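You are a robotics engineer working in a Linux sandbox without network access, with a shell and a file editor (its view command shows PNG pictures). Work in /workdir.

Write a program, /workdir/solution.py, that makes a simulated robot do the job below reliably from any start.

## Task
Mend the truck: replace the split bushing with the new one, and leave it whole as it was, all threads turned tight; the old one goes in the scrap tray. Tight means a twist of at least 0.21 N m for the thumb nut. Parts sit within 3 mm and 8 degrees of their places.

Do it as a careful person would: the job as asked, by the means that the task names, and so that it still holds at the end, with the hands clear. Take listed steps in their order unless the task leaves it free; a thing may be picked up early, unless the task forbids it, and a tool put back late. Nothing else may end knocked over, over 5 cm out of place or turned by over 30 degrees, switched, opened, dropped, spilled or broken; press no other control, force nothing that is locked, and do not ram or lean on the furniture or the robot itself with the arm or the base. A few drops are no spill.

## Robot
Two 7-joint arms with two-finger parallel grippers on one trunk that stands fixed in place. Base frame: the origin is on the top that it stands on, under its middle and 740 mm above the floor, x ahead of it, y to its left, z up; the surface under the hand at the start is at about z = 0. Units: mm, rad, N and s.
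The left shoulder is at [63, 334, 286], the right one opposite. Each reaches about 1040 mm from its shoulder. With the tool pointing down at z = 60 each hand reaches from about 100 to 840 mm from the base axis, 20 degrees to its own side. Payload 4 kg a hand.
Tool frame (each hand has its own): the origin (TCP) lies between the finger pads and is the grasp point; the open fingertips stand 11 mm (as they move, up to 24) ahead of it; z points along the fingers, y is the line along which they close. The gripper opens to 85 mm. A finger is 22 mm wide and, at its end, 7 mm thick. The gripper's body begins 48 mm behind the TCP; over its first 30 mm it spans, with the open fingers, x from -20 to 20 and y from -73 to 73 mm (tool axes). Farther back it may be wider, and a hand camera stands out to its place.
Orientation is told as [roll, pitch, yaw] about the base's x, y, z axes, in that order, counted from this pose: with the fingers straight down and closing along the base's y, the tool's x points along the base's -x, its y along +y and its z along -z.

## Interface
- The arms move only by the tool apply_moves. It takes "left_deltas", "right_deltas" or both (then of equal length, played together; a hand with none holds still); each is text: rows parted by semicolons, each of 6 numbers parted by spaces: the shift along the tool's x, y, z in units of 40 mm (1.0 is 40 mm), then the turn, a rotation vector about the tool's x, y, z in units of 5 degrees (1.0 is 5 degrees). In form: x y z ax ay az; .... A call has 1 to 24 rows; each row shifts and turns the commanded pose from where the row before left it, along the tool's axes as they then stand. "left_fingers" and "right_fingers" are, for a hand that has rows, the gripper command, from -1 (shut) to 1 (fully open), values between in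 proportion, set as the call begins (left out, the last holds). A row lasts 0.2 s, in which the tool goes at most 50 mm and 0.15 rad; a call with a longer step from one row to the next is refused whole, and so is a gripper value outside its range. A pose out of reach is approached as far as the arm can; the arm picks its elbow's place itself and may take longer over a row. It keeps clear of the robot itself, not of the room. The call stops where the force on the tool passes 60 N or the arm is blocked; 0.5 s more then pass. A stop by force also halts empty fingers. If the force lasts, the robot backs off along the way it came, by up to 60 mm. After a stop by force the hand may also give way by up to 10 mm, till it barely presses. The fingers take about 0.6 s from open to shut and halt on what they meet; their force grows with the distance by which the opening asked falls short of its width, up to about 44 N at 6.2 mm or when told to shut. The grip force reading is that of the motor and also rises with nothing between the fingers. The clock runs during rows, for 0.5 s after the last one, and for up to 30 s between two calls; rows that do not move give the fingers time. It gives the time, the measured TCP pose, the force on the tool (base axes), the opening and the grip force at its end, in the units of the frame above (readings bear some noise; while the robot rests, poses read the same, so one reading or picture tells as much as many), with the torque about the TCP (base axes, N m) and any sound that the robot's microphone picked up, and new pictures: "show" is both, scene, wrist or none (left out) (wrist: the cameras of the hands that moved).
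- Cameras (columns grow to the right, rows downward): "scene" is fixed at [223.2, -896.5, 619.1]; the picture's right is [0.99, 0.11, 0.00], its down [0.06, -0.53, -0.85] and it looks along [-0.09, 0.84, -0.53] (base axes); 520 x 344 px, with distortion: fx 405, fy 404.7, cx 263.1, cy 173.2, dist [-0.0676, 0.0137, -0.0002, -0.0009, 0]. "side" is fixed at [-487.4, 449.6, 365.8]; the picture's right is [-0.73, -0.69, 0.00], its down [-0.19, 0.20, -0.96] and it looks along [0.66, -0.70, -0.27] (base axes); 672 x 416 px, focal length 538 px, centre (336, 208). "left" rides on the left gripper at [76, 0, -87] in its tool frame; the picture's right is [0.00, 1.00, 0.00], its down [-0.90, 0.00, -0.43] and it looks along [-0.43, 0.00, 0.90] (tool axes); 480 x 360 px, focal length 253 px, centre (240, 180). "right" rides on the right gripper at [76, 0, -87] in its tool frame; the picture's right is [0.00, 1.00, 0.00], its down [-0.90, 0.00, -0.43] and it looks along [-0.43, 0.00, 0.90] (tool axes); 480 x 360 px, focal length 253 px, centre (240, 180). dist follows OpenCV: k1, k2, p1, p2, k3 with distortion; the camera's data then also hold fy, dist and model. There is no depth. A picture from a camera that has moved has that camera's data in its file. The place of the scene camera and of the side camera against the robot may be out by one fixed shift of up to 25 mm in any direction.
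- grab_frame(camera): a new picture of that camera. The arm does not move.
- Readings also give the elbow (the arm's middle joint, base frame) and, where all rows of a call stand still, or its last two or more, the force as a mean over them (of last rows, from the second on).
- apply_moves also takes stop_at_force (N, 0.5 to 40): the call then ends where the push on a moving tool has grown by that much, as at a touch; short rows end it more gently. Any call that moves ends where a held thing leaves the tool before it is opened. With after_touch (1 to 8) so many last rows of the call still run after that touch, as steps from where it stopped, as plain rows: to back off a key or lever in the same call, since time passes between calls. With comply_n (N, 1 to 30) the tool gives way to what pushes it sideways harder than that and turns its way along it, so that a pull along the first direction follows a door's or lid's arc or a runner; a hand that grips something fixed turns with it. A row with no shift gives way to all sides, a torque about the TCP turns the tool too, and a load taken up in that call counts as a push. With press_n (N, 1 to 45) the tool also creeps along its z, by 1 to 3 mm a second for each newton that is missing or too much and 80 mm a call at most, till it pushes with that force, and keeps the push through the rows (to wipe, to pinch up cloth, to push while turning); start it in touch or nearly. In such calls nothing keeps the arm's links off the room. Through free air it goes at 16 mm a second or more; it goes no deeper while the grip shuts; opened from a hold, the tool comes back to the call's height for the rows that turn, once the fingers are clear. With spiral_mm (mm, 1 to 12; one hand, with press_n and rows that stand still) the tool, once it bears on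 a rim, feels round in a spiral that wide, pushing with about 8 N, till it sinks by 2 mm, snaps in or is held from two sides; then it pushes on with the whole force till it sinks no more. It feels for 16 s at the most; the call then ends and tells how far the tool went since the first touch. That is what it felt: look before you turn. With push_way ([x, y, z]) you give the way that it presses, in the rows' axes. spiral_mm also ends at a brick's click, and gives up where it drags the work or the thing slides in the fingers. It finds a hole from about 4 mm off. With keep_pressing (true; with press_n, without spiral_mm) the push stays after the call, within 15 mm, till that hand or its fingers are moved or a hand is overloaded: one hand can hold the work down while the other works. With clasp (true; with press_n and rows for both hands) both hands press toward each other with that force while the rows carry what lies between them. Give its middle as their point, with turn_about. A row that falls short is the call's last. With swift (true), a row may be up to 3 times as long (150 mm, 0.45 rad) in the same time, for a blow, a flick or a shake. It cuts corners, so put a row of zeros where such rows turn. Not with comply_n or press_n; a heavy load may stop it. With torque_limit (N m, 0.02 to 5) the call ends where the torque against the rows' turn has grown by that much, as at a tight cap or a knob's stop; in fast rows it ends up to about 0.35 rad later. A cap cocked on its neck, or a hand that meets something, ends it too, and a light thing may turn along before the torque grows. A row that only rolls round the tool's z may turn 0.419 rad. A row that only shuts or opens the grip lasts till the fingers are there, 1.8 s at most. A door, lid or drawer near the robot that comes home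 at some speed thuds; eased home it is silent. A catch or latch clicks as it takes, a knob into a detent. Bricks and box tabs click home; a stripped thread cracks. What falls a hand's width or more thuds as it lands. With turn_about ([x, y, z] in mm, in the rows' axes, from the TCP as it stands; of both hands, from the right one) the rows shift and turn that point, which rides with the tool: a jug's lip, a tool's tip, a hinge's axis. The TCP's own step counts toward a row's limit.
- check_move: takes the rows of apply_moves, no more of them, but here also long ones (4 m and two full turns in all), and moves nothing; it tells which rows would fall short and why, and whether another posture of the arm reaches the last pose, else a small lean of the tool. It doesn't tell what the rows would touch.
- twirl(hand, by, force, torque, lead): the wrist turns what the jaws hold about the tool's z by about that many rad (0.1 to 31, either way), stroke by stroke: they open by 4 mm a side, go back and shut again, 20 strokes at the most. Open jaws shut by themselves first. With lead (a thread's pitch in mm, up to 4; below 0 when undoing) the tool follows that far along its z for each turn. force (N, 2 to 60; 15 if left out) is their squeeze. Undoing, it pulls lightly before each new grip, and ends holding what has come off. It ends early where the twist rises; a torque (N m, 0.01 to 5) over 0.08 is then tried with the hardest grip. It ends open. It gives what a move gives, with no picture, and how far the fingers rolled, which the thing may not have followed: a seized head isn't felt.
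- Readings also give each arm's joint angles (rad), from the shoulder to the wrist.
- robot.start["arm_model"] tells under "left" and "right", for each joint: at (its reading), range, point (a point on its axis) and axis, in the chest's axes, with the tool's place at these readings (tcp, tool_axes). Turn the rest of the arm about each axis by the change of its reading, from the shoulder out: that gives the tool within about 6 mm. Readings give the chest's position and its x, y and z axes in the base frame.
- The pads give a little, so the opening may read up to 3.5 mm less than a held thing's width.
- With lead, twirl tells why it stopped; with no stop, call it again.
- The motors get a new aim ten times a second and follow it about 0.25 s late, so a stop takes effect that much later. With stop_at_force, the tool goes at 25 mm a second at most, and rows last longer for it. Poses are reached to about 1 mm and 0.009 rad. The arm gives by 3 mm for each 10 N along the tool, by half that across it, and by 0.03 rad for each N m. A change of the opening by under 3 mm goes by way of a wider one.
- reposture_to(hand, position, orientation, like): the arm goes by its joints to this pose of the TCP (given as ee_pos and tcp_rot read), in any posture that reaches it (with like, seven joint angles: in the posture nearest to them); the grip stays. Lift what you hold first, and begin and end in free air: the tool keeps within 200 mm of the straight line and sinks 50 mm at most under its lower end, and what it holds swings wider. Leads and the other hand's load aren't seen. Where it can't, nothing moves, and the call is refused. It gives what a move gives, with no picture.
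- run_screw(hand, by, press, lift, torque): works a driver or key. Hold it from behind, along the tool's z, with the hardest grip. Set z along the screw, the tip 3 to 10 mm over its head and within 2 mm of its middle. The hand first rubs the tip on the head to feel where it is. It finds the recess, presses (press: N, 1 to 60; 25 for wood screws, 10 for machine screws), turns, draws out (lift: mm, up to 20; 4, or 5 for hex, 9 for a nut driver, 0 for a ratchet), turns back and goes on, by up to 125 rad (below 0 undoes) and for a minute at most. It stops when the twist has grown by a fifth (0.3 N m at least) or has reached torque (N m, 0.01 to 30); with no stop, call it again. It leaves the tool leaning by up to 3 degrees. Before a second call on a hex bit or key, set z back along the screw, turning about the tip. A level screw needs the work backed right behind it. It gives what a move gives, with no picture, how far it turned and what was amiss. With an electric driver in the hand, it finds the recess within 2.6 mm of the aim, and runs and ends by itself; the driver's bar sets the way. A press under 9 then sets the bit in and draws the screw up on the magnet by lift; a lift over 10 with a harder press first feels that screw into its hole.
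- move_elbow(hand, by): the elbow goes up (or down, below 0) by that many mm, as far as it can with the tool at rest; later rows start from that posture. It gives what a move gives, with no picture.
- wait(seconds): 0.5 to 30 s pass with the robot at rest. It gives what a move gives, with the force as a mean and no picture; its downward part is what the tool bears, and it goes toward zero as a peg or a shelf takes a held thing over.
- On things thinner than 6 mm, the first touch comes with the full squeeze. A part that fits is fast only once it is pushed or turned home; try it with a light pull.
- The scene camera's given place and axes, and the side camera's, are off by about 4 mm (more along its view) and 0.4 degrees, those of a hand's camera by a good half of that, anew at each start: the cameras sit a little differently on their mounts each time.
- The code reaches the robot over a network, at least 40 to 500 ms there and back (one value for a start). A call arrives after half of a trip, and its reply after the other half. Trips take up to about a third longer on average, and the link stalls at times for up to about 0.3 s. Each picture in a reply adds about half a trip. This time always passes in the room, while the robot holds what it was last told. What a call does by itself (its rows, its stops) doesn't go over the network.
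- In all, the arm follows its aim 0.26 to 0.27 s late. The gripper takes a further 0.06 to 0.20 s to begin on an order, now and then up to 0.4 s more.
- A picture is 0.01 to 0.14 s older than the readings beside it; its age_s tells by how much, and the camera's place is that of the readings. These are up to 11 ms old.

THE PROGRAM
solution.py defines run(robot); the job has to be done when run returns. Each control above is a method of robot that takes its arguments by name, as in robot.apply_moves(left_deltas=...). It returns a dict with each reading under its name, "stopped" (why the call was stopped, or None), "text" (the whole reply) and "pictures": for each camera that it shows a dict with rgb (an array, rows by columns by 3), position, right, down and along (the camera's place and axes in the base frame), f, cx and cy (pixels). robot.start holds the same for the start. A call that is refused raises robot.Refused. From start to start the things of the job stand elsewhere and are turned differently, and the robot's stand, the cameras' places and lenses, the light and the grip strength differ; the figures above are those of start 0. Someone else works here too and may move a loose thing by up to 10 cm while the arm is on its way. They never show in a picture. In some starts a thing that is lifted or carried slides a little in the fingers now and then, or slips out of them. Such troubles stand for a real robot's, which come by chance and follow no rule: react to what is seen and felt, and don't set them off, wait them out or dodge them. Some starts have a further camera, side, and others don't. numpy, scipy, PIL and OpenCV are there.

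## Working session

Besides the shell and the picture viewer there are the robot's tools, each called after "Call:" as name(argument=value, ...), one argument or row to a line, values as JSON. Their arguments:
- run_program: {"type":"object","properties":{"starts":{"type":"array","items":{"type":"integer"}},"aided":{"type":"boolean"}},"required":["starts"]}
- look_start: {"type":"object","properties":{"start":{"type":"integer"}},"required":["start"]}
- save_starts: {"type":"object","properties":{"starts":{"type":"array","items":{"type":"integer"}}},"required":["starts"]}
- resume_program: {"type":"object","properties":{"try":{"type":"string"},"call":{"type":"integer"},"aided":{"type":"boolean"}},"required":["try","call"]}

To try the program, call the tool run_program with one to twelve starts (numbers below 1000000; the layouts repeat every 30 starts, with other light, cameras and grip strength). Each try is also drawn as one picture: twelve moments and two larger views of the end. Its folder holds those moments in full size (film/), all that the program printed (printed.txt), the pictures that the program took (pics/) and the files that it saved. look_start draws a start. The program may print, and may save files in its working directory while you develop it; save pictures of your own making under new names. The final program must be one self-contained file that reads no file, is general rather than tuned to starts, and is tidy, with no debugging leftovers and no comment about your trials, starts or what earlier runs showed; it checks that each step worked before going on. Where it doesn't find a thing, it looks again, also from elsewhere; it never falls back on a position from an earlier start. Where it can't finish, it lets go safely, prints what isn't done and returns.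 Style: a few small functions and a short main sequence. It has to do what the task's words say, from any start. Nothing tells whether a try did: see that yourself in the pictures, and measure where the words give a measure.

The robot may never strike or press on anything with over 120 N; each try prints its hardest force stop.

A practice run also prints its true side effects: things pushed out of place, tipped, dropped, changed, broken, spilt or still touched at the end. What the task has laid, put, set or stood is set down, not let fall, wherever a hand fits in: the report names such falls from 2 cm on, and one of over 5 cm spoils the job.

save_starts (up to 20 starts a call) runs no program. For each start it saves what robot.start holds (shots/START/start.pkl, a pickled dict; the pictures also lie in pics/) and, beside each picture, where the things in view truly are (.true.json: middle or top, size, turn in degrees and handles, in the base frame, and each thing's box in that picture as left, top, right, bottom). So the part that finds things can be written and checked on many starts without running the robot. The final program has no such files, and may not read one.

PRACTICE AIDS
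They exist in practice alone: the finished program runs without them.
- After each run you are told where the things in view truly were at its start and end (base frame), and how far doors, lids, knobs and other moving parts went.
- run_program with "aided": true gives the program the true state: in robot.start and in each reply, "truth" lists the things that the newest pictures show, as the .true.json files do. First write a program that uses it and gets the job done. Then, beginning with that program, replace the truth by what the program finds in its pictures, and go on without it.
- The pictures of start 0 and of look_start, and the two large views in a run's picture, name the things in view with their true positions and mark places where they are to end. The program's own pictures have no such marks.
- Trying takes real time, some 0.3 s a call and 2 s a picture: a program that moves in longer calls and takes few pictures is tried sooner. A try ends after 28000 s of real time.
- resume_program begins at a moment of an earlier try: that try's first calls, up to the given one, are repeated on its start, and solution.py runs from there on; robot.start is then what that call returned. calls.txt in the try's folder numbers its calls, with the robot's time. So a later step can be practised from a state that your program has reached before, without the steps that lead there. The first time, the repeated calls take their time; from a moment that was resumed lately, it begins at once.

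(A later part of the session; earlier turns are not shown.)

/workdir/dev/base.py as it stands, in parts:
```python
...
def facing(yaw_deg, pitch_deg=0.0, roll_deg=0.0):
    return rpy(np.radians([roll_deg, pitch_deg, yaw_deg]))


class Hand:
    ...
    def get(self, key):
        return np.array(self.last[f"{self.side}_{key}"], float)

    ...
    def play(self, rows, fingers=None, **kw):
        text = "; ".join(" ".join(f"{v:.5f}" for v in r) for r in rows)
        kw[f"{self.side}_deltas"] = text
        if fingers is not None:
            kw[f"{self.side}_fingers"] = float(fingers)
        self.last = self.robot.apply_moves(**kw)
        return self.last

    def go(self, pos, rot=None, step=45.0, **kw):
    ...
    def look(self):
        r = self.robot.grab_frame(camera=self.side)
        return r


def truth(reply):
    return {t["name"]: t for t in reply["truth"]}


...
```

View /workdir/viz/a.png

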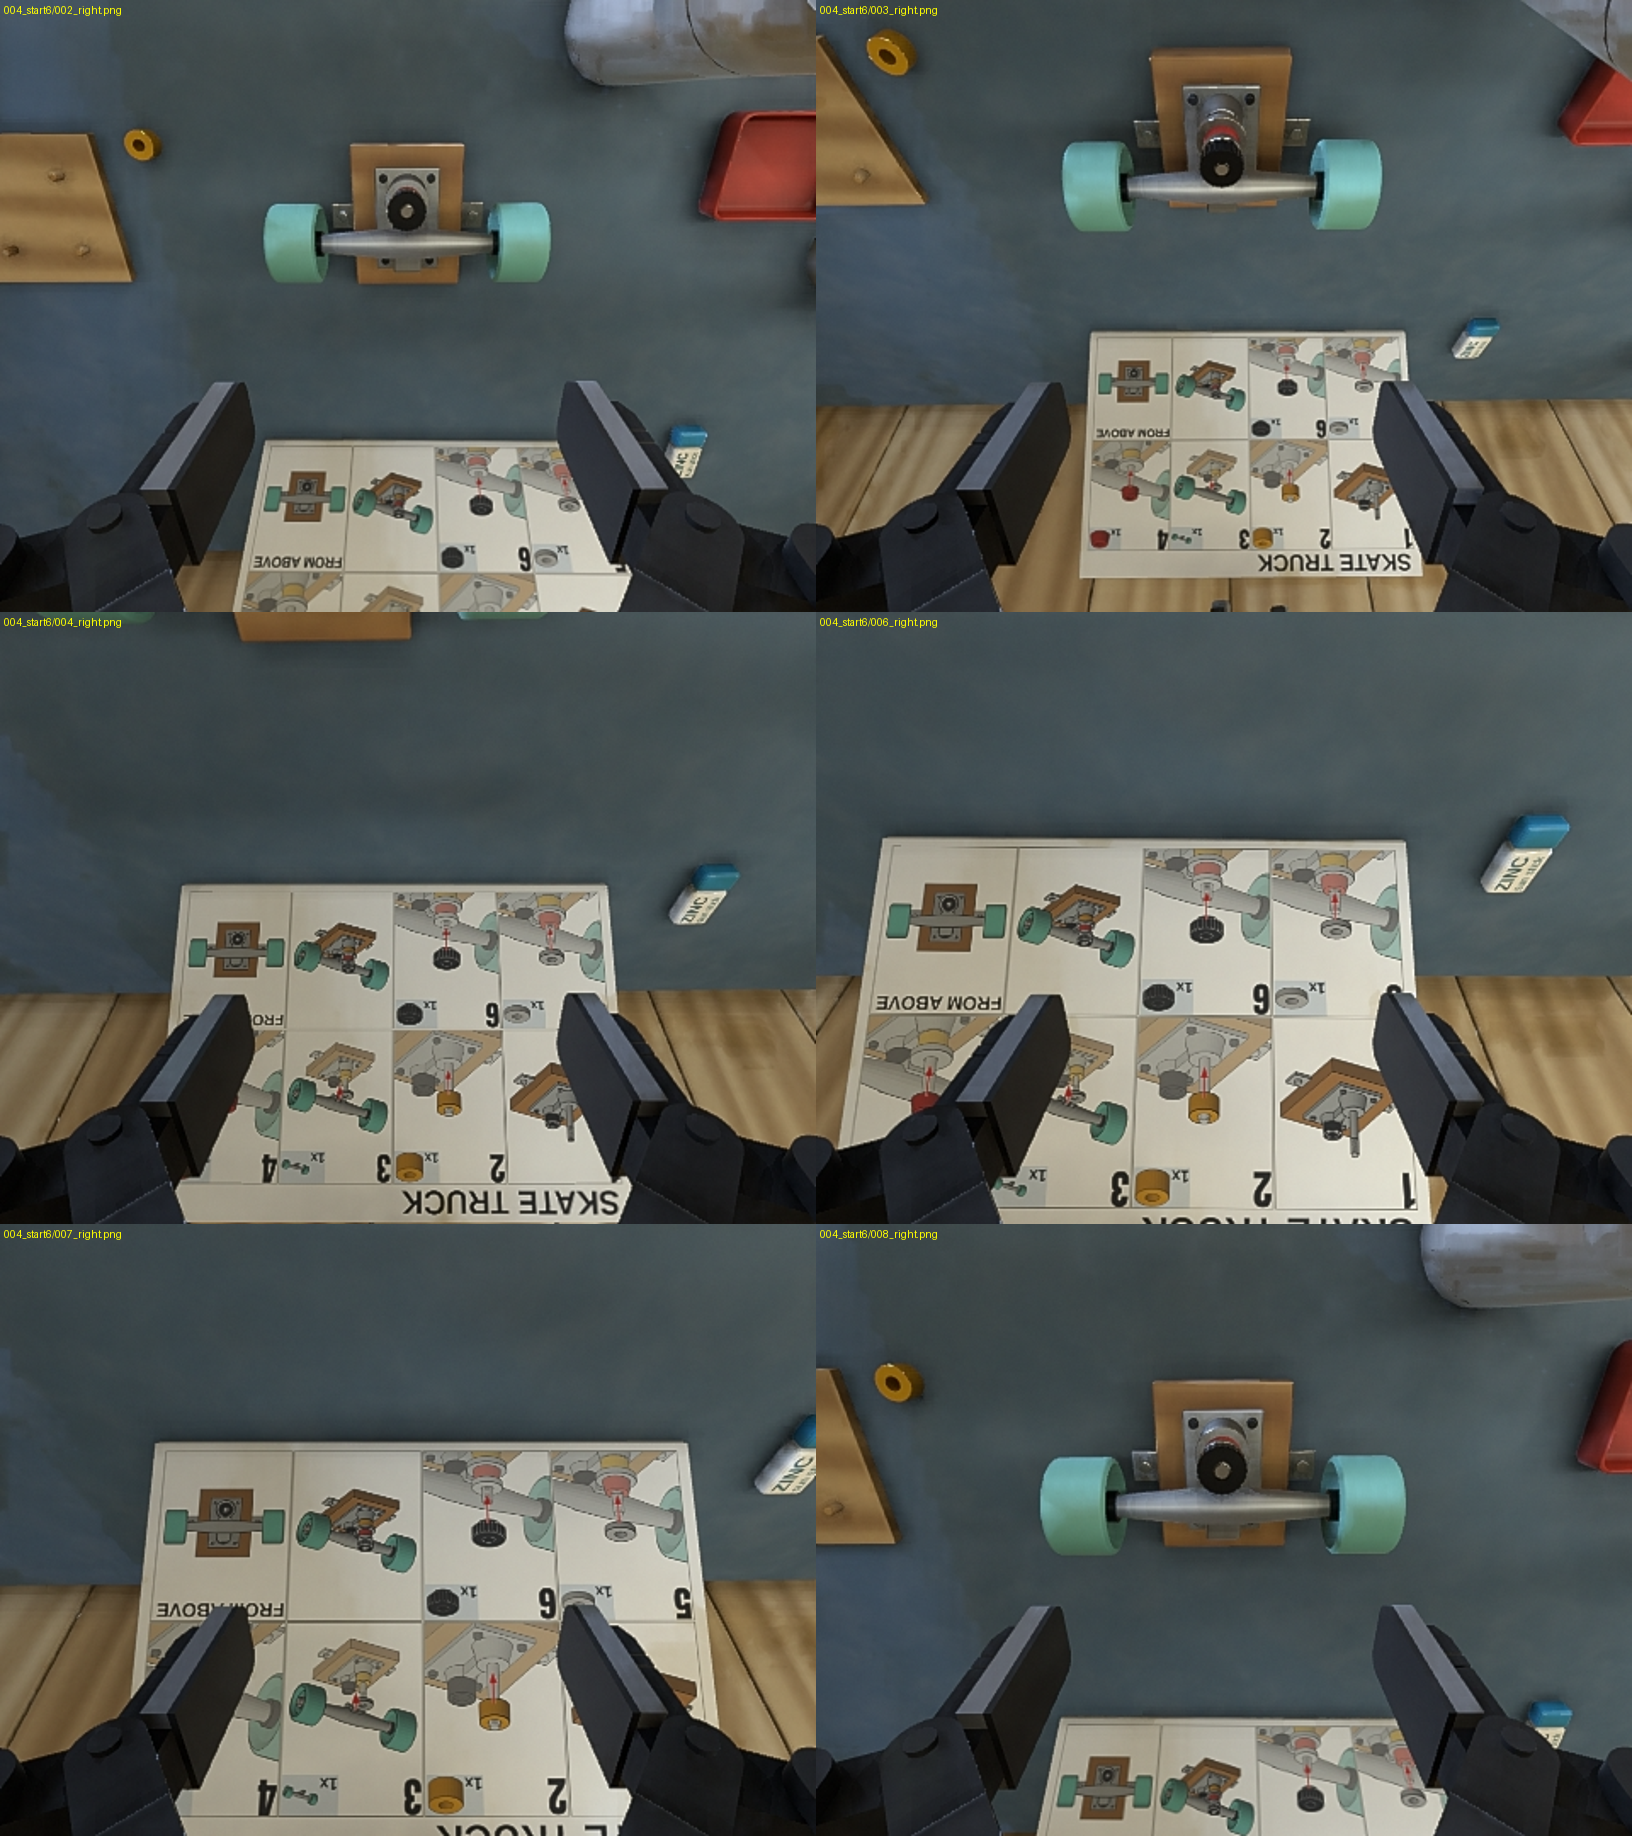

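View /workdir/viz/b.png

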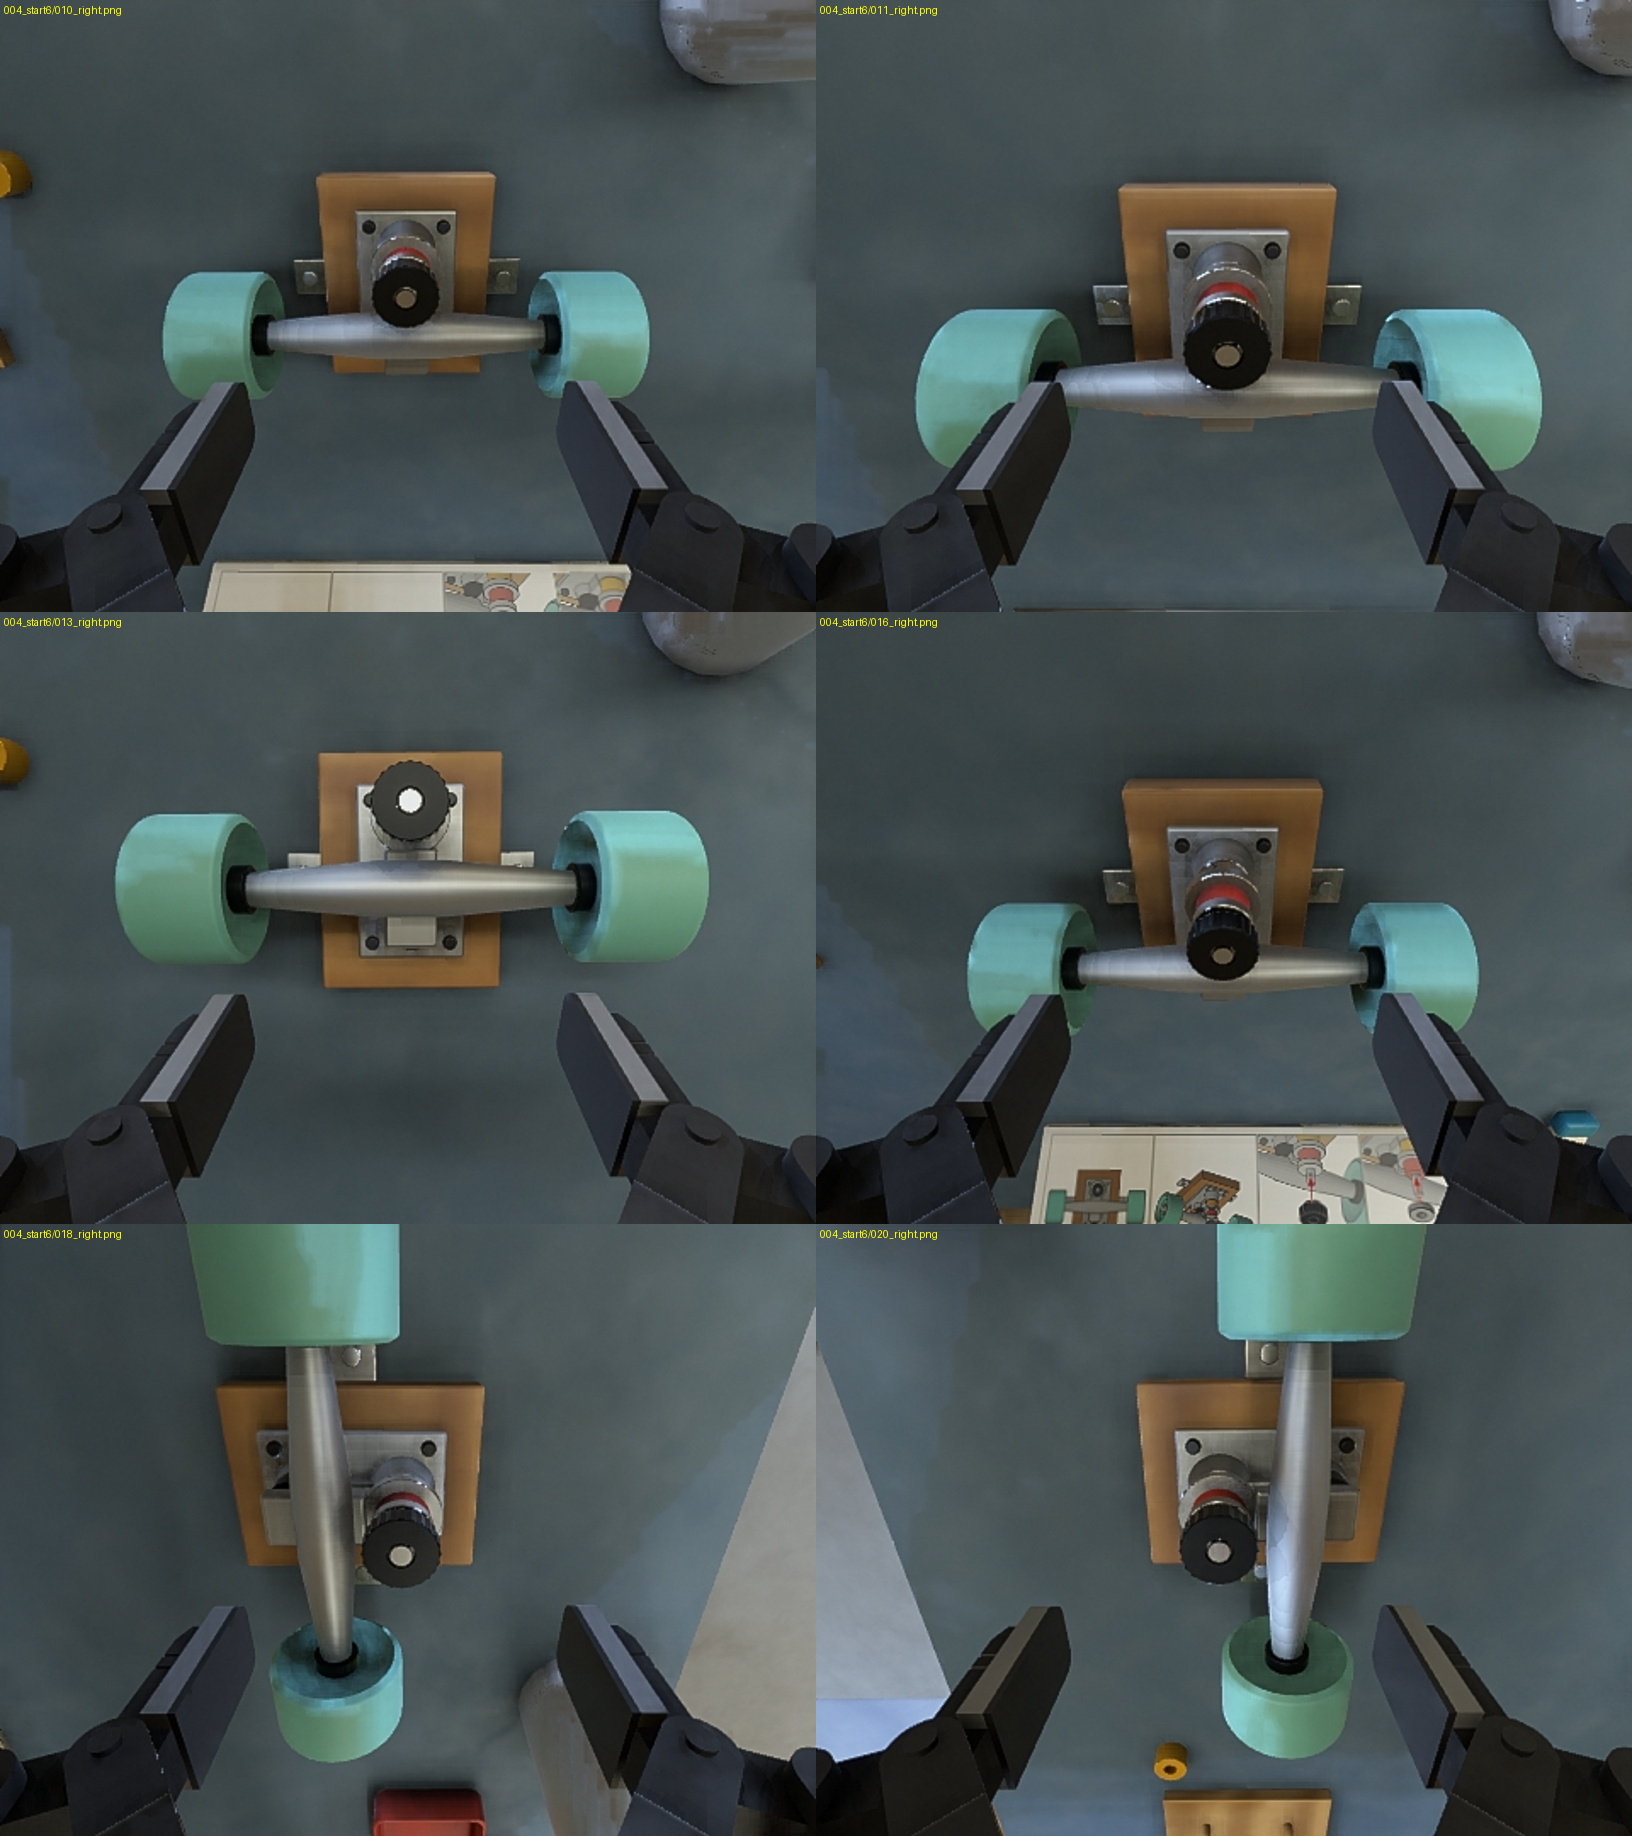

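```bash
cd /workdir; cat > dev/e2.py <<'EOF'
def show(h, tag):
    print(tag, h.pos, h.get("tcp_rot"), "F", h.get("ft_force"), "T", h.get("torque"), "w", h.get("width"), h.get("gripper_force"), h.last["stopped"], h.last["time"])

def run(robot):
    h = Hand(robot, "right")
    T = truth(robot.start)
    nut = np.array(T["thumb nut"]["centre"])
    h.go([nut[0], nut[1], 330], facing(45))
    spot = np.array([nut[0] - 80, nut[1] - 130, 60])
    h.go([spot[0], spot[1], 200], facing(45))
    h.go(spot, facing(45))
    Z = np.zeros(6)
    for i in range(2):
        h.play([Z]); show(h, "zero")
    for i in range(4):
        h.play([np.array([0.3/40,0,0,0,0,0])]); show(h, "x.3")
    for i in range(4):
        h.play([np.array([-0.3/40,0,0,0,0,0])]); show(h, "-x.3")
    for i in range(3):
        h.play([np.array([0,1/40,0,0,0,0])]); show(h, "y1")
    for i in range(3):
        h.play([np.array([0,-1/40,0,0,0,0])]); show(h, "-y1")
    h.last = robot.wait(seconds=2); show(h, "wait")
    print(h.last["text"])
    for w in (85, 60, 45, 35, 25, 0):
        h.play([Z], fingers=w / 42.5 - 1); show(h, f"open{w}")
        h.go([spot[0], spot[1], 32], facing(45))
        h.play([np.array([0,0,1/40,0,0,0])] * 24, stop_at_force=3); show(h, "touch")
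        print(h.last["text"].split("\n")[:2], [l for l in h.last["text"].split("\n") if not l.startswith(("left_","right_","chest"))])
        h.play([Z]*3); show(h, "after")
        h.go([spot[0], spot[1], 50], facing(45))
    h.go([spot[0], spot[1], 160], facing(45), fingers=0.1)
    h.go([nut[0], nut[1], 160], facing(45), show="wrist")
    h.go([nut[0], nut[1], 109], facing(45), step=20)
    h.go([nut[0], nut[1], 109], facing(45), show="wrist")
    h.last = robot.twirl(hand="right", by=-3.0, force=30, lead=-1.5); show(h, "twirl")
    print(h.last["text"]); print(h.last.keys())
    h.look()
EOF
cat dev/base.py dev/e2.py > solution.py
```

```text
(no output)
```

Call:
run_program(
  starts=[23],
  aided=true,
)

```text
start 23: the program ran to its end; ended at 86 s after 56 calls; force stops 0; side effects: none; picture: runs/005_start23/film.png
truly, at the start (base frame, mm): new bushing middle [379.0, -547.0, 8.0], turned -90.0 degrees; wheel hanger middle [363.0, -414.0, 67.0], turned -45.0 degrees; cone bushing middle [346.0, -431.0, 67.0], turned -45.0 degrees; thick washer middle [346.0, -431.0, 76.0], turned -45.0 degrees; thumb nut middle [346.0, -431.0, 87.0], turned -45.0 degrees; split bushing middle [346.0, -431.0, 48.0], turned -45.0 degrees; truck scrap top [99.0, -212.0, 4.0], turned -45.0 degrees; leaflet middle [600.0, -295.0, 133.0], turned -33.0 degrees; sun stick middle [332.0, 35.0, 9.0], turned -134.0 degrees; peg board middle [608.0, -665.0, 11.0], turned -45.0 degrees
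truly, at the end (base frame, mm): new bushing middle [379.0, -547.0, 8.0], turned -90.0 degrees; wheel hanger middle [364.0, -414.0, 66.0], turned -44.0 degrees; cone bushing middle [347.0, -431.0, 67.0], turned -44.0 degrees; thick washer middle [347.0, -431.0, 76.0], turned -44.0 degrees; thumb nut middle [346.0, -431.0, 88.0], turned 127.0 degrees; split bushing middle [346.0, -432.0, 48.0], turned -45.0 degrees; truck scrap top [99.0, -212.0, 4.0], turned -45.0 degrees; leaflet middle [600.0, -295.0, 133.0], turned -33.0 degrees; scrap tray middle [99.0, -212.0, 14.0], turned -45.0 degrees; peg board middle [608.0, -665.0, 11.0], turned -45.0 degrees; sun stick middle [332.0, 35.0, 9.0], turned -134.0 degrees
ht hand): the force on the tool changed by as much as was asked; the commanded pose now lies on the row's line, as far along as the tool got"]
after [ 266.8 -561.    23.9] [0.    0.    0.785] F [0.4 0.2 0. ] T [ 0.    0.03 -0.01] w 0.1 31.4 None 66.5
go [ 266. -561.   50.] err [-0.7 -1.2 -0.2] rot [0.11 0.17 0.02] F [-0.6  1.2  0. ] T [-0.01 -0.03 -0.02] w 0.1 q [-0.478  0.532  0.492  2.306 -0.613  0.426 -0.876] stop None t 67.4
go [ 266. -561.  160.] err [ 0.4  0.6 -0.2] rot [0.   0.   0.02] F [-0.2 -0.5  0.1] T [0.05 0.   0.01] w 46.8 q [-0.197  0.262  0.787  2.178 -0.262  0.792 -1.204] stop None t 68.7
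go [ 346. -431.  160.] err [ 0.6 -1.2  0.6] rot [-0.23  0.   -0.03] F [-0.4 -0.5  0. ] T [ 0.01  0.   -0.01] w 46.8 q [ 0.241  0.239  0.707  2.187 -0.22   0.787 -1.747] stop None t 70.9
go [ 346. -431.  109.] err [-0.2  1.6 -0.5] rot [-0.23  0.   -0.03] F [0.3 0.8 0.8] T [-0.02  0.01 -0.02] w 46.8 q [ 0.152  0.365  0.625  2.267 -0.374  0.611 -1.604] stop None t 73.0
go [ 346. -431.  109.] err [1.3 0.  0.6] rot [0.29 0.23 0.02] F [-0.6  0.3 -0.1] T [ 0.    0.05 -0.01] w 46.8 q [ 0.159  0.361  0.63   2.267 -0.367  0.606 -1.611] stop None t 73.8
twirl [ 347.1 -431.1  110.1] [ 0.     0.006 -2.496] F [ 0.3 -0.2  0.7] T [ 0.   -0.01 -0.02] w 44.6 0.1 None 85.7
time: 85.7
left_ee_pos: [459.6, -17.0, 387.8]
left_tcp_rot: [-0.002, -0.002, 0.0]
left_ft_force: [0.3, -0.9, 0.6]
left_mean force: [0.01, -0.09, -0.08]
left_torque: [0.0, -0.02, 0.02]
left_width: 85.3
left_gripper_force: 0.1
left_joint angles: [0.703, 0.548, -0.021, 0.857, 0.01, 1.737, 2.423]
left_elbow: [230.3, 192.8, 645.9]
right_ee_pos: [347.1, -431.1, 110.1]
right_tcp_rot: [0.0, 0.006, -2.496]
right_ft_force: [0.3, -0.2, 0.7]
right_mean force: [0.04, 0.08, 0.1]
right_torque: [0.0, -0.01, -0.02]
right_width: 44.6
right_gripper_force: 0.1
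right_joint angles: [-0.494, 0.333, -0.183, 2.244, 0.105, 0.569, 0.878]
right_elbow: [179.0, -402.7, 684.5]
chest position: [0.1, -0.2, 285.6]
chest axes: [[1.0, 0.0, 0.0], [0.0, 1.0, 0.0], [0.0, 0.0, 1.0]]
fingers rolled: -3.002
strokes: 2
dict_keys(['stopped', 'text', 'time', 'left_ee_pos', 'left_tcp_rot', 'left_ft_force', 'left_mean force', 'left_torque', 'left_width', 'left_gripper_force', 'left_joint angles', 'left_elbow', 'right_ee_pos', 'right_tcp_rot', 'right_ft_force', 'right_mean force', 'right_torque', 'right_width', 'right_gripper_force', 'right_joint angles', 'right_elbow', 'chest position', 'chest axes', 'fingers rolled', 'strokes', 'truth', 'pictures'])
```

```bash
cd /workdir; cut -c1-330 runs/005_start23/printed.txt | grep -v '^left_\|^chest' | head -90
```

```text
go [ 346. -431.  330.] err [-0.6  0.  -0.1] rot [ 0.   -0.11  0.02] F [-0.3  0.9 -0.2] T [0. 0. 0.] w 85.0 q [ 0.152 -0.026  0.487  1.81   0.012  1.356 -2.025] stop None t 1.8
go [ 266. -561.  200.] err [ 1.6  0.  -0.3] rot [0.   0.   0.02] F [ 0.  -0.1  0.1] T [-0.02  0.01  0.03] w 85.0 q [-0.204  0.166  0.738  2.101 -0.14   0.922 -1.335] stop None t 4.2
go [ 266. -561.   60.] err [0.4 0.3 0.3] rot [-0.11  0.   -0.09] F [ 0.   0.4 -0.5] T [-0.02  0.   -0.03] w 85.0 q [-0.466  0.501  0.501  2.295 -0.545  0.459 -0.942] stop None t 5.7
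zero [ 265.4 -561.5   60.5] [0.    0.    0.786] F [0.1 0.2 0.2] T [-0.01  0.02 -0.05] w 85.0 0.0 None 7.3
zero [ 265.5 -561.5   60.6] [0.    0.    0.786] F [0.7 0.4 1.4] T [0.   0.01 0.01] w 85.0 0.1 None 8.1
x.3 [ 265.5 -561.5   60.6] [0.    0.    0.786] F [0.9 0.2 0.3] T [0.01 0.01 0.01] w 85.0 0.1 None 9.0
x.3 [ 264.5 -561.9   60.1] [0.    0.    0.786] F [-0.4  0.6 -0.5] T [ 0.01  0.   -0.02] w 85.0 0.0 None 9.8
x.3 [ 264.7 -561.9   60.1] [0.    0.    0.786] F [0.2 0.5 0.2] T [ 0.   -0.02  0.  ] w 85.0 0.1 None 10.6
x.3 [ 263.9 -562.2   60.5] [0.    0.    0.786] F [ 0.  -0.1 -0.3] T [-0.03  0.02 -0.04] w 85.0 0.0 None 11.5
-x.3 [ 264.  -562.2   60.5] [0.    0.    0.786] F [-0.7 -0.6  0.3] T [ 0.02 -0.02  0.02] w 85.0 0.2 None 12.3
-x.3 [ 264.8 -561.9   60.4] [0.    0.    0.786] F [ 0.1 -0.4 -0.3] T [-0.02 -0.01  0.02] w 85.0 0.0 None 13.1
-x.3 [ 264.7 -561.9   60.4] [0.    0.    0.786] F [-0.1  0.3 -0.9] T [-0.03  0.01  0.  ] w 85.0 0.0 None 14.0
-x.3 [ 264.7 -561.9   60.4] [0.    0.    0.786] F [ 0.4 -0.5  0. ] T [-0.02  0.01  0.  ] w 85.0 0.0 None 14.8
y1 [ 264.2 -561.1   60.2] [0.    0.    0.786] F [-0.8  0.2 -0.1] T [0.03 0.01 0.03] w 85.0 0.1 None 15.7
y1 [ 263.7 -560.    60.1] [0.    0.    0.786] F [ 0.4  0.2 -0.3] T [ 0.03 -0.03 -0.04] w 85.0 0.0 None 16.5
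y1 [ 262.4 -559.7   60.4] [0.    0.    0.786] F [ 0.4 -0.3  0.3] T [-0.01  0.   -0.01] w 85.0 0.0 None 17.3
-y1 [ 263.7 -560.6   60.4] [0.    0.    0.786] F [-0.7  1.1  0.4] T [ 0.01 -0.01  0.  ] w 85.0 0.0 None 18.2
-y1 [ 263.6 -560.6   60.4] [0.    0.    0.786] F [ 0.   0.3 -0.4] T [ 0.02 -0.01  0.02] w 85.0 0.1 None 19.1
-y1 [ 264.8 -561.9   60.5] [0.    0.    0.786] F [ 0.5 -0.2  0.1] T [ 0.04  0.01 -0.01] w 85.0 0.1 None 19.9
wait [ 264.8 -561.8   60.5] [0.    0.    0.786] F [-0.9  0.4  0.5] T [ 0.01 -0.04  0.  ] w 85.0 0.0 None 22.5
time: 22.5
right_ee_pos: [264.8, -561.8, 60.5]
right_tcp_rot: [0.0, 0.0, 0.786]
right_ft_force: [-0.9, 0.4, 0.5]
right_mean force: [0.06, 0.07, 0.17]
right_torque: [0.01, -0.04, 0.0]
right_width: 85.0
right_gripper_force: 0.0
right_joint angles: [-0.475, 0.499, 0.497, 2.299, -0.548, 0.456, -0.934]
right_elbow: [237.5, -426.8, 655.1]
open85 [ 264.8 -561.8   60.5] [0.    0.    0.786] F [ 0.  -0.5  0. ] T [ 0.   -0.03 -0.01] w 85.0 0.0 None 23.4
go [ 266. -561.   32.] err [-0.4 -0.2 -0.3] rot [ 0.    0.   -0.03] F [-0.3  0.6  0.3] T [-0.01  0.    0.  ] w 85.0 q [-0.557  0.574  0.391  2.314 -0.642  0.354 -0.853] stop None t 24.4
touch [ 266.4 -560.9   10.9] [0.    0.    0.786] F [-0.1 -0.5  0.3] T [-0.02  0.02  0.01] w 85.0 0.1 stopped in row 23 (right hand): the force on the tool changed by as much as was asked; the commanded pose now lies on the row's line, as far along as the tool got 29.6
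['time: 29.6', 'left_ee_pos: [459.6, -17.0, 387.9]'] ['time: 29.6', "right joints allow a turn about the tool's z of: [2.793, -5.934]", "stopped in row 23 (right hand): the force on the tool changed by as much as was asked; the commanded pose now lies on the row's line, as far along as the tool got"]
after [ 266.4 -560.9   10.9] [0.    0.    0.786] F [-0.3 -0.2  0.4] T [0.04 0.03 0.02] w 85.0 0.3 None 30.9
go [ 266. -561.   50.] err [-0.2  0.8 -0.1] rot [ 0.23 -0.11  0.02] F [ 1.4 -0.2  0.6] T [ 0.03 -0.01 -0.01] w 85.0 q [-0.499  0.525  0.464  2.311 -0.599  0.415 -0.894] stop None t 31.7
open60 [ 265.6 -560.1   49.5] [-0.002 -0.002  0.785] F [ 0.1 -0.2  0.6] T [ 0.   -0.04 -0.02] w 59.7 0.1 None 32.7
go [ 266. -561.   32.] err [-0.1 -0.1  0. ] rot [-0.17 -0.    0.02] F [-0.2  0.2 -0.4] T [-0.07  0.05  0.03] w 60.5 q [-0.546  0.576  0.403  2.313 -0.648  0.361 -0.848] stop None t 33.6
touch [ 265.9 -562.5   18.8] [0.002 0.    0.787] F [-1.4  0.9  1. ] T [-0.02 -0.01  0.01] w 59.9 0.1 stopped in row 16 (right hand): the force on the tool changed by as much as was asked; the commanded pose now lies on the row's line, as far along as the tool got 37.4
['time: 37.4', 'left_ee_pos: [459.6, -17.0, 387.8]'] ['time: 37.4', "right joints allow a turn about the tool's z of: [2.793, -5.934]", "stopped in row 16 (right hand): the force on the tool changed by as much as was asked; the commanded pose now lies on the row's line, as far along as the tool got"]
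after [ 266.  -562.6   18.8] [0.002 0.    0.787] F [-0.2  0.1  1.5] T [ 0.01 -0.01  0.02] w 59.9 0.0 None 38.6
go [ 266. -561.   50.] err [0.  1.7 0. ] rot [ 0.   -0.11  0.02] F [-0.5 -0.3 -0.5] T [ 0.02 -0.02 -0.01] w 60.3 q [-0.489  0.527  0.475  2.309 -0.599  0.422 -0.894] stop None t 39.4
open45 [ 266.  -559.4   49.7] [0.002 0.    0.785] F [ 0.5  0.  -0.8] T [-0.05 -0.02 -0.01] w 45.2 0.1 None 40.7
go [ 266. -561.   32.] err [-0.5 -1.1  0.2] rot [-0.23  0.   -0.09] F [-0.4  0.1 -0.7] T [0.05 0.04 0.03] w 45.2 q [-0.543  0.578  0.41   2.311 -0.653  0.365 -0.841] stop None t 41.5
touch [ 265.9 -562.1   21.9] [0.002 0.    0.786] F [ 0.3 -0.3  0.1] T [-0.01 -0.03  0.  ] w 45.2 0.1 stopped in row 13 (right hand): the force on the tool changed by as much as was asked; the commanded pose now lies on the row's line, as far along as the tool got 44.6
['time: 44.6', 'left_ee_pos: [459.6, -17.0, 387.9]'] ['time: 44.6', "right joints allow a turn about the tool's z of: [2.793, -5.934]", "stopped in row 13 (right hand): the force on the tool changed by as much as was asked; the commanded pose now lies on the row's line, as far along as the tool got"]
after [ 266.  -562.2   21.9] [0.002 0.    0.786] F [0.5 0.4 0.4] T [0.02 0.01 0.03] w 45.2 0.1 None 45.9
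go [ 266. -561.   50.] err [-0.6  0.  -0.5] rot [ 0.52  0.11 -0.03] F [-1.   0.   0.3] T [-0.01  0.01  0.01] w 45.2 q [-0.492  0.525  0.469  2.316 -0.611  0.407 -0.88 ] stop None t 46.7
open35 [ 265.4 -560.9   49.2] [-0.007  0.002  0.786] F [ 0.1  0.2 -0.1] T [ 0.02  0.02 -0.02] w 35.1 0.0 None 47.8
go [ 266. -561.   32.] err [0.6 1.  0.8] rot [-0.11  0.   -0.09] F [0.5 0.1 0.4] T [ 0.    0.01 -0.01] w 35.1 q [-0.534  0.576  0.414  2.314 -0.658  0.367 -0.841] stop None t 48.6
touch [ 266.4 -560.6   23. ] [0.002 0.    0.785] F [-1.   0.9 -0.4] T [ 0.02 -0.02  0.01] w 35.1 0.0 stopped in row 12 (right hand): the force on the tool changed by as much as was asked; the commanded pose now lies on the row's line, as far along as the tool got 51.7
['time: 51.7', 'left_ee_pos: [459.6, -17.0, 387.8]'] ['time: 51.7', "right joints allow a turn about the tool's z of: [2.793, -5.934]", "stopped in row 12 (right hand): the force on the tool changed by as much as was asked; the commanded pose now lies on the row's line, as far along as the tool got"]
after [ 266.5 -560.7   23. ] [0.002 0.    0.785] F [ 0.8  0.7 -0.1] T [ 0.01  0.01 -0.03] w 35.1 0.0 None 52.9
go [ 266. -561.   50.] err [0.8 0.2 0.1] rot [ 0.06 -0.11  0.02] F [ 0.6 -0.3  0. ] T [0.03 0.02 0.01] w 35.1 q [-0.483  0.529  0.483  2.306 -0.606  0.426 -0.885] stop None t 53.7
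open25 [ 266.5 -561.1   49.7] [0.    0.    0.785] F [-0.9 -0.3  0.8] T [ 0.01 -0.01 -0.02] w 25.3 0.2 None 54.8
go [ 266. -561.   32.] err [-0.6 -0.1  0.4] rot [-0.11 -0.    0.02] F [-0.3 -0.1  0.3] T [0.   0.01 0.  ] w 25.3 q [-0.538  0.576  0.415  2.314 -0.665  0.365 -0.831] stop None t 55.6
touch [ 265.4 -561.    23.9] [0.    0.    0.785] F [0.9 0.2 0.8] T [-0.02  0.02 -0.02] w 25.3 0.1 stopped in row 11 (right hand): the force on the tool changed by as much as was asked; the commanded pose now lies on the row's line, as far along as the tool got 58.4
['time: 58.4', 'left_ee_pos: [459.6, -17.0, 387.8]'] ['time: 58.4', "right joints allow a turn about the tool's z of: [2.793, -5.934]", "stopped in row 11 (right hand): the force on the tool changed by as much as was asked; the commanded pose now lies on the row's line, as far along as the tool got"]
after [ 265.5 -561.    23.9] [0.    0.    0.785] F [-0.2  0.   0.6] T [-0.03  0.02  0.04] w 25.3 0.0 None 59.6
go [ 266. -561.   50.] err [-0.8  0.2 -0.2] rot [ 0.11 -0.11  0.02] F [ 0.6 -0.9 -0.1] T [0.05 0.01 0.01] w 25.3 q [-0.487  0.529  0.483  2.309 -0.613  0.422 -0.874] stop None t 60.5
open0 [ 265.1 -560.7   49.5] [ 0.    -0.002  0.785] F [ 0.7  0.3 -1. ] T [-0.01 -0.03  0.  ] w 0.1 31.6 None 61.5
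go [ 266. -561.   32.] err [ 0.5 -0.1  0.4] rot [0.   0.   0.02] F [ 0.   0.3 -0.6] T [-0.01 -0.02 -0.01] w 0.1 q [-0.534  0.578  0.419  2.314 -0.67   0.367 -0.827] stop None t 62.4
touch [ 266.8 -561.1   23.9] [0.    0.    0.785] F [-0.2  0.3  1.2] T [0.   0.02 0.04] w 0.1 31.4 stopped in row 11 (right hand): the force on the tool changed by as much as was asked; the commanded pose now lies on the row's line, as far along as the tool got 65.3
['time: 65.3', 'left_ee_pos: [459.7, -17.0, 387.8]'] ['time: 65.3', "right joints allow a turn about the tool's z of: [2.793, -5.934]", "stopped in row 11 (right hand): the force on the tool changed by as much as was asked; the commanded pose now lies on the row's line, as far along as the tool got"]
after [ 266.8 -561.    23.9] [0.    0.    0.785] F [0.4 0.2 0. ] T [ 0.    0.03 -0.01] w 0.1 31.4 None 66.5
go [ 266. -561.   50.] err [-0.7 -1.2 -0.2] rot [0.11 0.17 0.02] F [-0.6  1.2  0. ] T [-0.01 -0.03 -0.02] w 0.1 q [-0.478  0.532  0.492  2.306 -0.613  0.426 -0.876] stop None t 67.4
go [ 266. -561.  160.] err [ 0.4  0.6 -0.2] rot [0.   0.   0.02] F [-0.2 -0.5  0.1] T [0.05 0.   0.01] w 46.8 q [-0.197  0.262  0.787  2.178 -0.262  0.792 -1.204] stop None t 68.7
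go [ 346. -431.  160.] err [ 0.6 -1.2  0.6] rot [-0.23  0.   -0.03] F [-0.4 -0.5  0. ] T [ 0.01  0.   -0.01] w 46.8 q [ 0.241  0.239  0.707  2.187 -0.22   0.787 -1.747] stop None t 70.9
go [ 346. -431.  109.] err [-0.2  1.6 -0.5] rot [-0.23  0.   -0.03] F [0.3 0.8 0.8] T [-0.02  0.01 -0.02] w 46.8 q [ 0.152  0.365  0.625  2.267 -0.374  0.611 -1.604] stop None t 73.0
go [ 346. -431.  109.] err [1.3 0.  0.6] rot [0.29 0.23 0.02] F [-0.6  0.3 -0.1] T [ 0.    0.05 -0.01] w 46.8 q [ 0.159  0.361  0.63   2.267 -0.367  0.606 -1.611] stop None t 73.8
twirl [ 347.1 -431.1  110.1] [ 0.     0.006 -2.496] F [ 0.3 -0.2  0.7] T [ 0.   -0.01 -0.02] w 44.6 0.1 None 85.7
time: 85.7
right_ee_pos: [347.1, -431.1, 110.1]
right_tcp_rot: [0.0, 0.006, -2.496]
right_ft_force: [0.3, -0.2, 0.7]
right_mean force: [0.04, 0.08, 0.1]
right_torque: [0.0, -0.01, -0.02]
right_width: 44.6
right_gripper_force: 0.1
right_joint angles: [-0.494, 0.333, -0.183, 2.244, 0.105, 0.569, 0.878]
right_elbow: [179.0, -402.7, 684.5]
fingers rolled: -3.002
strokes: 2
dict_keys(['stopped', 'text', 'time', 'left_ee_pos', 'left_tcp_rot', 'left_ft_force', 'left_mean force', 'left_torque', 'left_width', 'left_gripper_force', 'left_joint angles', 'left_elbow', 'right_ee_pos', 'right_tcp_rot', 'right_ft_force', 'right_mean force', 'right_torque', 'right_width', 'right_gripper_force', 'right_joint a
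```

```bash
cd /workdir; tail -5 runs/005_start23/calls.txt; cat > dev/e3.py <<'EOF'
def show(h, tag):
    print(tag, h.pos, h.get("tcp_rot"), "F", h.get("ft_force"), "T", h.get("torque"), "w", h.get("width"), h.get("gripper_force"), h.last["stopped"], h.last["time"])
    print("   ", [l for l in h.last["text"].split("\n") if not l.startswith(("left_","right_","chest", "time"))])
    for t in h.last.get("truth", []):
        if t["name"] in ("thumb nut",): print("    ", t)

def run(robot):
    h = Hand(robot, "right")
    for i in range(12):
        h.last = robot.twirl(hand="right", by=-6.28, force=30, lead=-1.5); show(h, "twirl")
        r = h.look()
        print([t for t in r["truth"] if t["name"] == "thumb nut"])
        if h.get("width") < 33: break
    h.go(h.pos + [0, 0, 30], show="wrist")
    h.go(h.pos + [0, 0, 30], facing(45), show="wrist")
EOF
cat dev/base.py dev/e3.py > solution.py
```

```text
52 70.9 s apply_moves
53 73.0 s apply_moves
54 73.8 s apply_moves
55 85.7 s twirl
56 85.8 s grab_frame
```

Call:
resume_program(
  try="005_start23",
  call=55,
  aided=true,
)

```text
start 23: the program ran to its end; ended at 304 s after 14 calls; force stops 0; side effects: truck nut is still touched; picture: runs/006_start23/film.png
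truly, at the start (base frame, mm): new bushing middle [379.0, -547.0, 8.0], turned -90.0 degrees; wheel hanger middle [363.0, -414.0, 67.0], turned -45.0 degrees; cone bushing middle [346.0, -431.0, 67.0], turned -45.0 degrees; thick washer middle [346.0, -431.0, 76.0], turned -45.0 degrees; thumb nut middle [346.0, -431.0, 87.0], turned -45.0 degrees; split bushing middle [346.0, -431.0, 48.0], turned -45.0 degrees; truck scrap top [99.0, -212.0, 4.0], turned -45.0 degrees; leaflet middle [600.0, -295.0, 133.0], turned -33.0 degrees; sun stick middle [332.0, 35.0, 9.0], turned -134.0 degrees; peg board middle [608.0, -665.0, 11.0], turned -45.0 degrees
truly, at the end (base frame, mm): new bushing middle [379.0, -547.0, 8.0], turned -90.0 degrees; wheel hanger middle [364.0, -414.0, 66.0], turned -44.0 degrees; cone bushing middle [347.0, -431.0, 68.0], turned -44.0 degrees; thick washer middle [347.0, -431.0, 77.0], turned -43.0 degrees; thumb nut middle [347.0, -432.0, 160.0], turned 133.0 degrees; split bushing middle [347.0, -431.0, 48.0], turned -45.0 degrees; truck scrap top [99.0, -212.0, 4.0], turned -45.0 degrees; leaflet middle [600.0, -295.0, 133.0], turned -33.0 degrees; scrap tray middle [99.0, -212.0, 14.0], turned -45.0 degrees; peg board middle [608.0, -665.0, 11.0], turned -45.0 degrees; sun stick middle [332.0, 35.0, 9.0], turned -134.0 degrees
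ame': 'thumb nut', 'centre': [346.0, -431.0, 91.0], 'size': [30.0, 29.0, 16.0], 'yaw': 126.0, 'tilt': 0, 'foot_top_z': [83.0, 99.0]}
[{'name': 'thumb nut', 'centre': [346.0, -431.0, 91.0], 'size': [30.0, 29.0, 16.0], 'yaw': 126.0, 'tilt': 0, 'foot_top_z': [83.0, 99.0]}]
twirl [ 346.3 -431.4  114.6] [0.    0.    0.632] F [ 0.6 -0.1  0.2] T [0.   0.   0.02] w 44.8 0.1 None 189.1
    ['fingers rolled: -6.283', 'strokes: 3']
     {'name': 'thumb nut', 'centre': [346.0, -431.0, 92.0], 'size': [30.0, 29.0, 16.0], 'yaw': 125.0, 'tilt': 0, 'foot_top_z': [84.0, 100.0]}
[{'name': 'thumb nut', 'centre': [346.0, -431.0, 92.0], 'size': [30.0, 29.0, 16.0], 'yaw': 125.0, 'tilt': 0, 'foot_top_z': [84.0, 100.0]}]
twirl [ 346.5 -431.2  115.5] [-0.005  0.     0.626] F [ 0.2  0.  -0.4] T [ 0.02 -0.02  0.  ] w 44.8 0.1 None 227.1
    ['fingers rolled: -6.283', 'strokes: 3']
     {'name': 'thumb nut', 'centre': [346.0, -431.0, 94.0], 'size': [30.0, 29.0, 16.0], 'yaw': 125.0, 'tilt': 0, 'foot_top_z': [86.0, 102.0]}
[{'name': 'thumb nut', 'centre': [346.0, -431.0, 94.0], 'size': [30.0, 29.0, 16.0], 'yaw': 125.0, 'tilt': 0, 'foot_top_z': [86.0, 102.0]}]
twirl [ 346.4 -431.3  116.9] [ 0.    -0.005  0.623] F [-0.1 -0.3 -0.8] T [ 0.02 -0.01 -0.01] w 44.8 0.0 None 265.4
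    ['fingers rolled: -6.283', 'strokes: 3']
     {'name': 'thumb nut', 'centre': [346.0, -431.0, 95.0], 'size': [30.0, 29.0, 16.0], 'yaw': 124.0, 'tilt': 0, 'foot_top_z': [87.0, 103.0]}
[{'name': 'thumb nut', 'centre': [346.0, -431.0, 95.0], 'size': [30.0, 29.0, 16.0], 'yaw': 124.0, 'tilt': 0, 'foot_top_z': [87.0, 103.0]}]
twirl [ 347.3 -431.4  122.9] [ 0.002 -0.005  0.621] F [-0.4  0.1 -0.6] T [-0.01 -0.01 -0.01] w 30.1 41.6 it has come off its thread and is still held 301.4
    ['fingers rolled: -6.283', 'strokes: 3', 'stopped: it has come off its thread and is still held']
     {'name': 'thumb nut', 'centre': [347.0, -431.0, 101.0], 'size': [30.0, 29.0, 16.0], 'yaw': 124.0, 'tilt': 1, 'foot_top_z': [93.0, 109.0]}
[{'name': 'thumb nut', 'centre': [347.0, -431.0, 101.0], 'size': [30.0, 29.0, 16.0], 'yaw': 124.0, 'tilt': 1, 'foot_top_z': [93.0, 109.0]}]
go [ 347.3 -431.4  152.9] err [-0.6 -0.5 -0.5] rot [-0.11  0.   -0.  ] F [-0.1 -0.1 -1.2] T [0.02 0.03 0.01] w 30.1 q [-1.299  0.937 -1.665  2.157  0.981  1.299  2.955] stop None t 302.5
go [ 346.7 -431.9  182.4] err [ 0.2  0.2 -0.3] rot [0.17 0.11 0.08] F [0.6 0.2 0.1] T [ 0.    0.   -0.02] w 30.1 q [-1.278  1.03  -1.838  2.108  0.979  1.503  3.042] stop None t 303.6
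```

```bash
cd /workdir; cut -c1-250 runs/006_start23/printed.txt | head -12; ls runs/006_start23/pics runs/006_start23/film;  cat runs/006_start23/calls.txt | tail -16
```

```text
twirl [ 346.3 -431.5  111.4] [-0.005  0.002  0.641] F [-0.9  0.2  0.5] T [ 0.01 -0.01  0.03] w 44.8 0.1 None 112.6
    ['fingers rolled: -6.283', 'strokes: 3']
     {'name': 'thumb nut', 'centre': [346.0, -431.0, 89.0], 'size': [30.0, 29.0, 16.0], 'yaw': 126.0, 'tilt': 0, 'foot_top_z': [81.0, 97.0]}
[{'name': 'thumb nut', 'centre': [346.0, -431.0, 89.0], 'size': [30.0, 29.0, 16.0], 'yaw': 126.0, 'tilt': 0, 'foot_top_z': [81.0, 97.0]}]
twirl [ 346.6 -431.1  113. ] [-0.002 -0.004  0.635] F [ 0.  -0.4 -0.9] T [0.02 0.   0.01] w 44.8 0.0 None 151.1
    ['fingers rolled: -6.283', 'strokes: 3']
     {'name': 'thumb nut', 'centre': [346.0, -431.0, 91.0], 'size': [30.0, 29.0, 16.0], 'yaw': 126.0, 'tilt': 0, 'foot_top_z': [83.0, 99.0]}
[{'name': 'thumb nut', 'centre': [346.0, -431.0, 91.0], 'size': [30.0, 29.0, 16.0], 'yaw': 126.0, 'tilt': 0, 'foot_top_z': [83.0, 99.0]}]
twirl [ 346.3 -431.4  114.6] [0.    0.    0.632] F [ 0.6 -0.1  0.2] T [0.   0.   0.02] w 44.8 0.1 None 189.1
    ['fingers rolled: -6.283', 'strokes: 3']
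     {'name': 'thumb nut', 'centre': [346.0, -431.0, 92.0], 'size': [30.0, 29.0, 16.0], 'yaw': 125.0, 'tilt': 0, 'foot_top_z': [84.0, 100.0]}
[{'name': 'thumb nut', 'centre': [346.0, -431.0, 92.0], 'size': [30.0, 29.0, 16.0], 'yaw': 125.0, 'tilt': 0, 'foot_top_z': [84.0, 100.0]}]
runs/006_start23/film:
00_0s.png
01_11s.png
02_17s.png
03_29s.png
04_44s.png
05_58s.png
06_65s.png
07_84s.png
08_151s.png
09_227s.png
10_265s.png
11_304s.png

runs/006_start23/pics:
071_right.json
071_right.png
074_right.json
074_right.png
077_right.json
077_right.png
080_right.json
080_right.png
083_right.json
083_right.png
086_right.json
086_right.png
087_right.json
087_right.png
088_right.json
088_right.png
54 71.8 s apply_moves
55 83.7 s twirl
56 112.6 s twirl
57 112.7 s grab_frame
58 151.1 s twirl
59 151.2 s grab_frame
60 189.1 s twirl
61 189.2 s grab_frame
62 227.1 s twirl
63 227.2 s grab_frame
64 265.4 s twirl
65 265.5 s grab_frame
66 301.4 s twirl
67 301.5 s grab_frame
68 302.5 s apply_moves
69 303.6 s apply_moves
```

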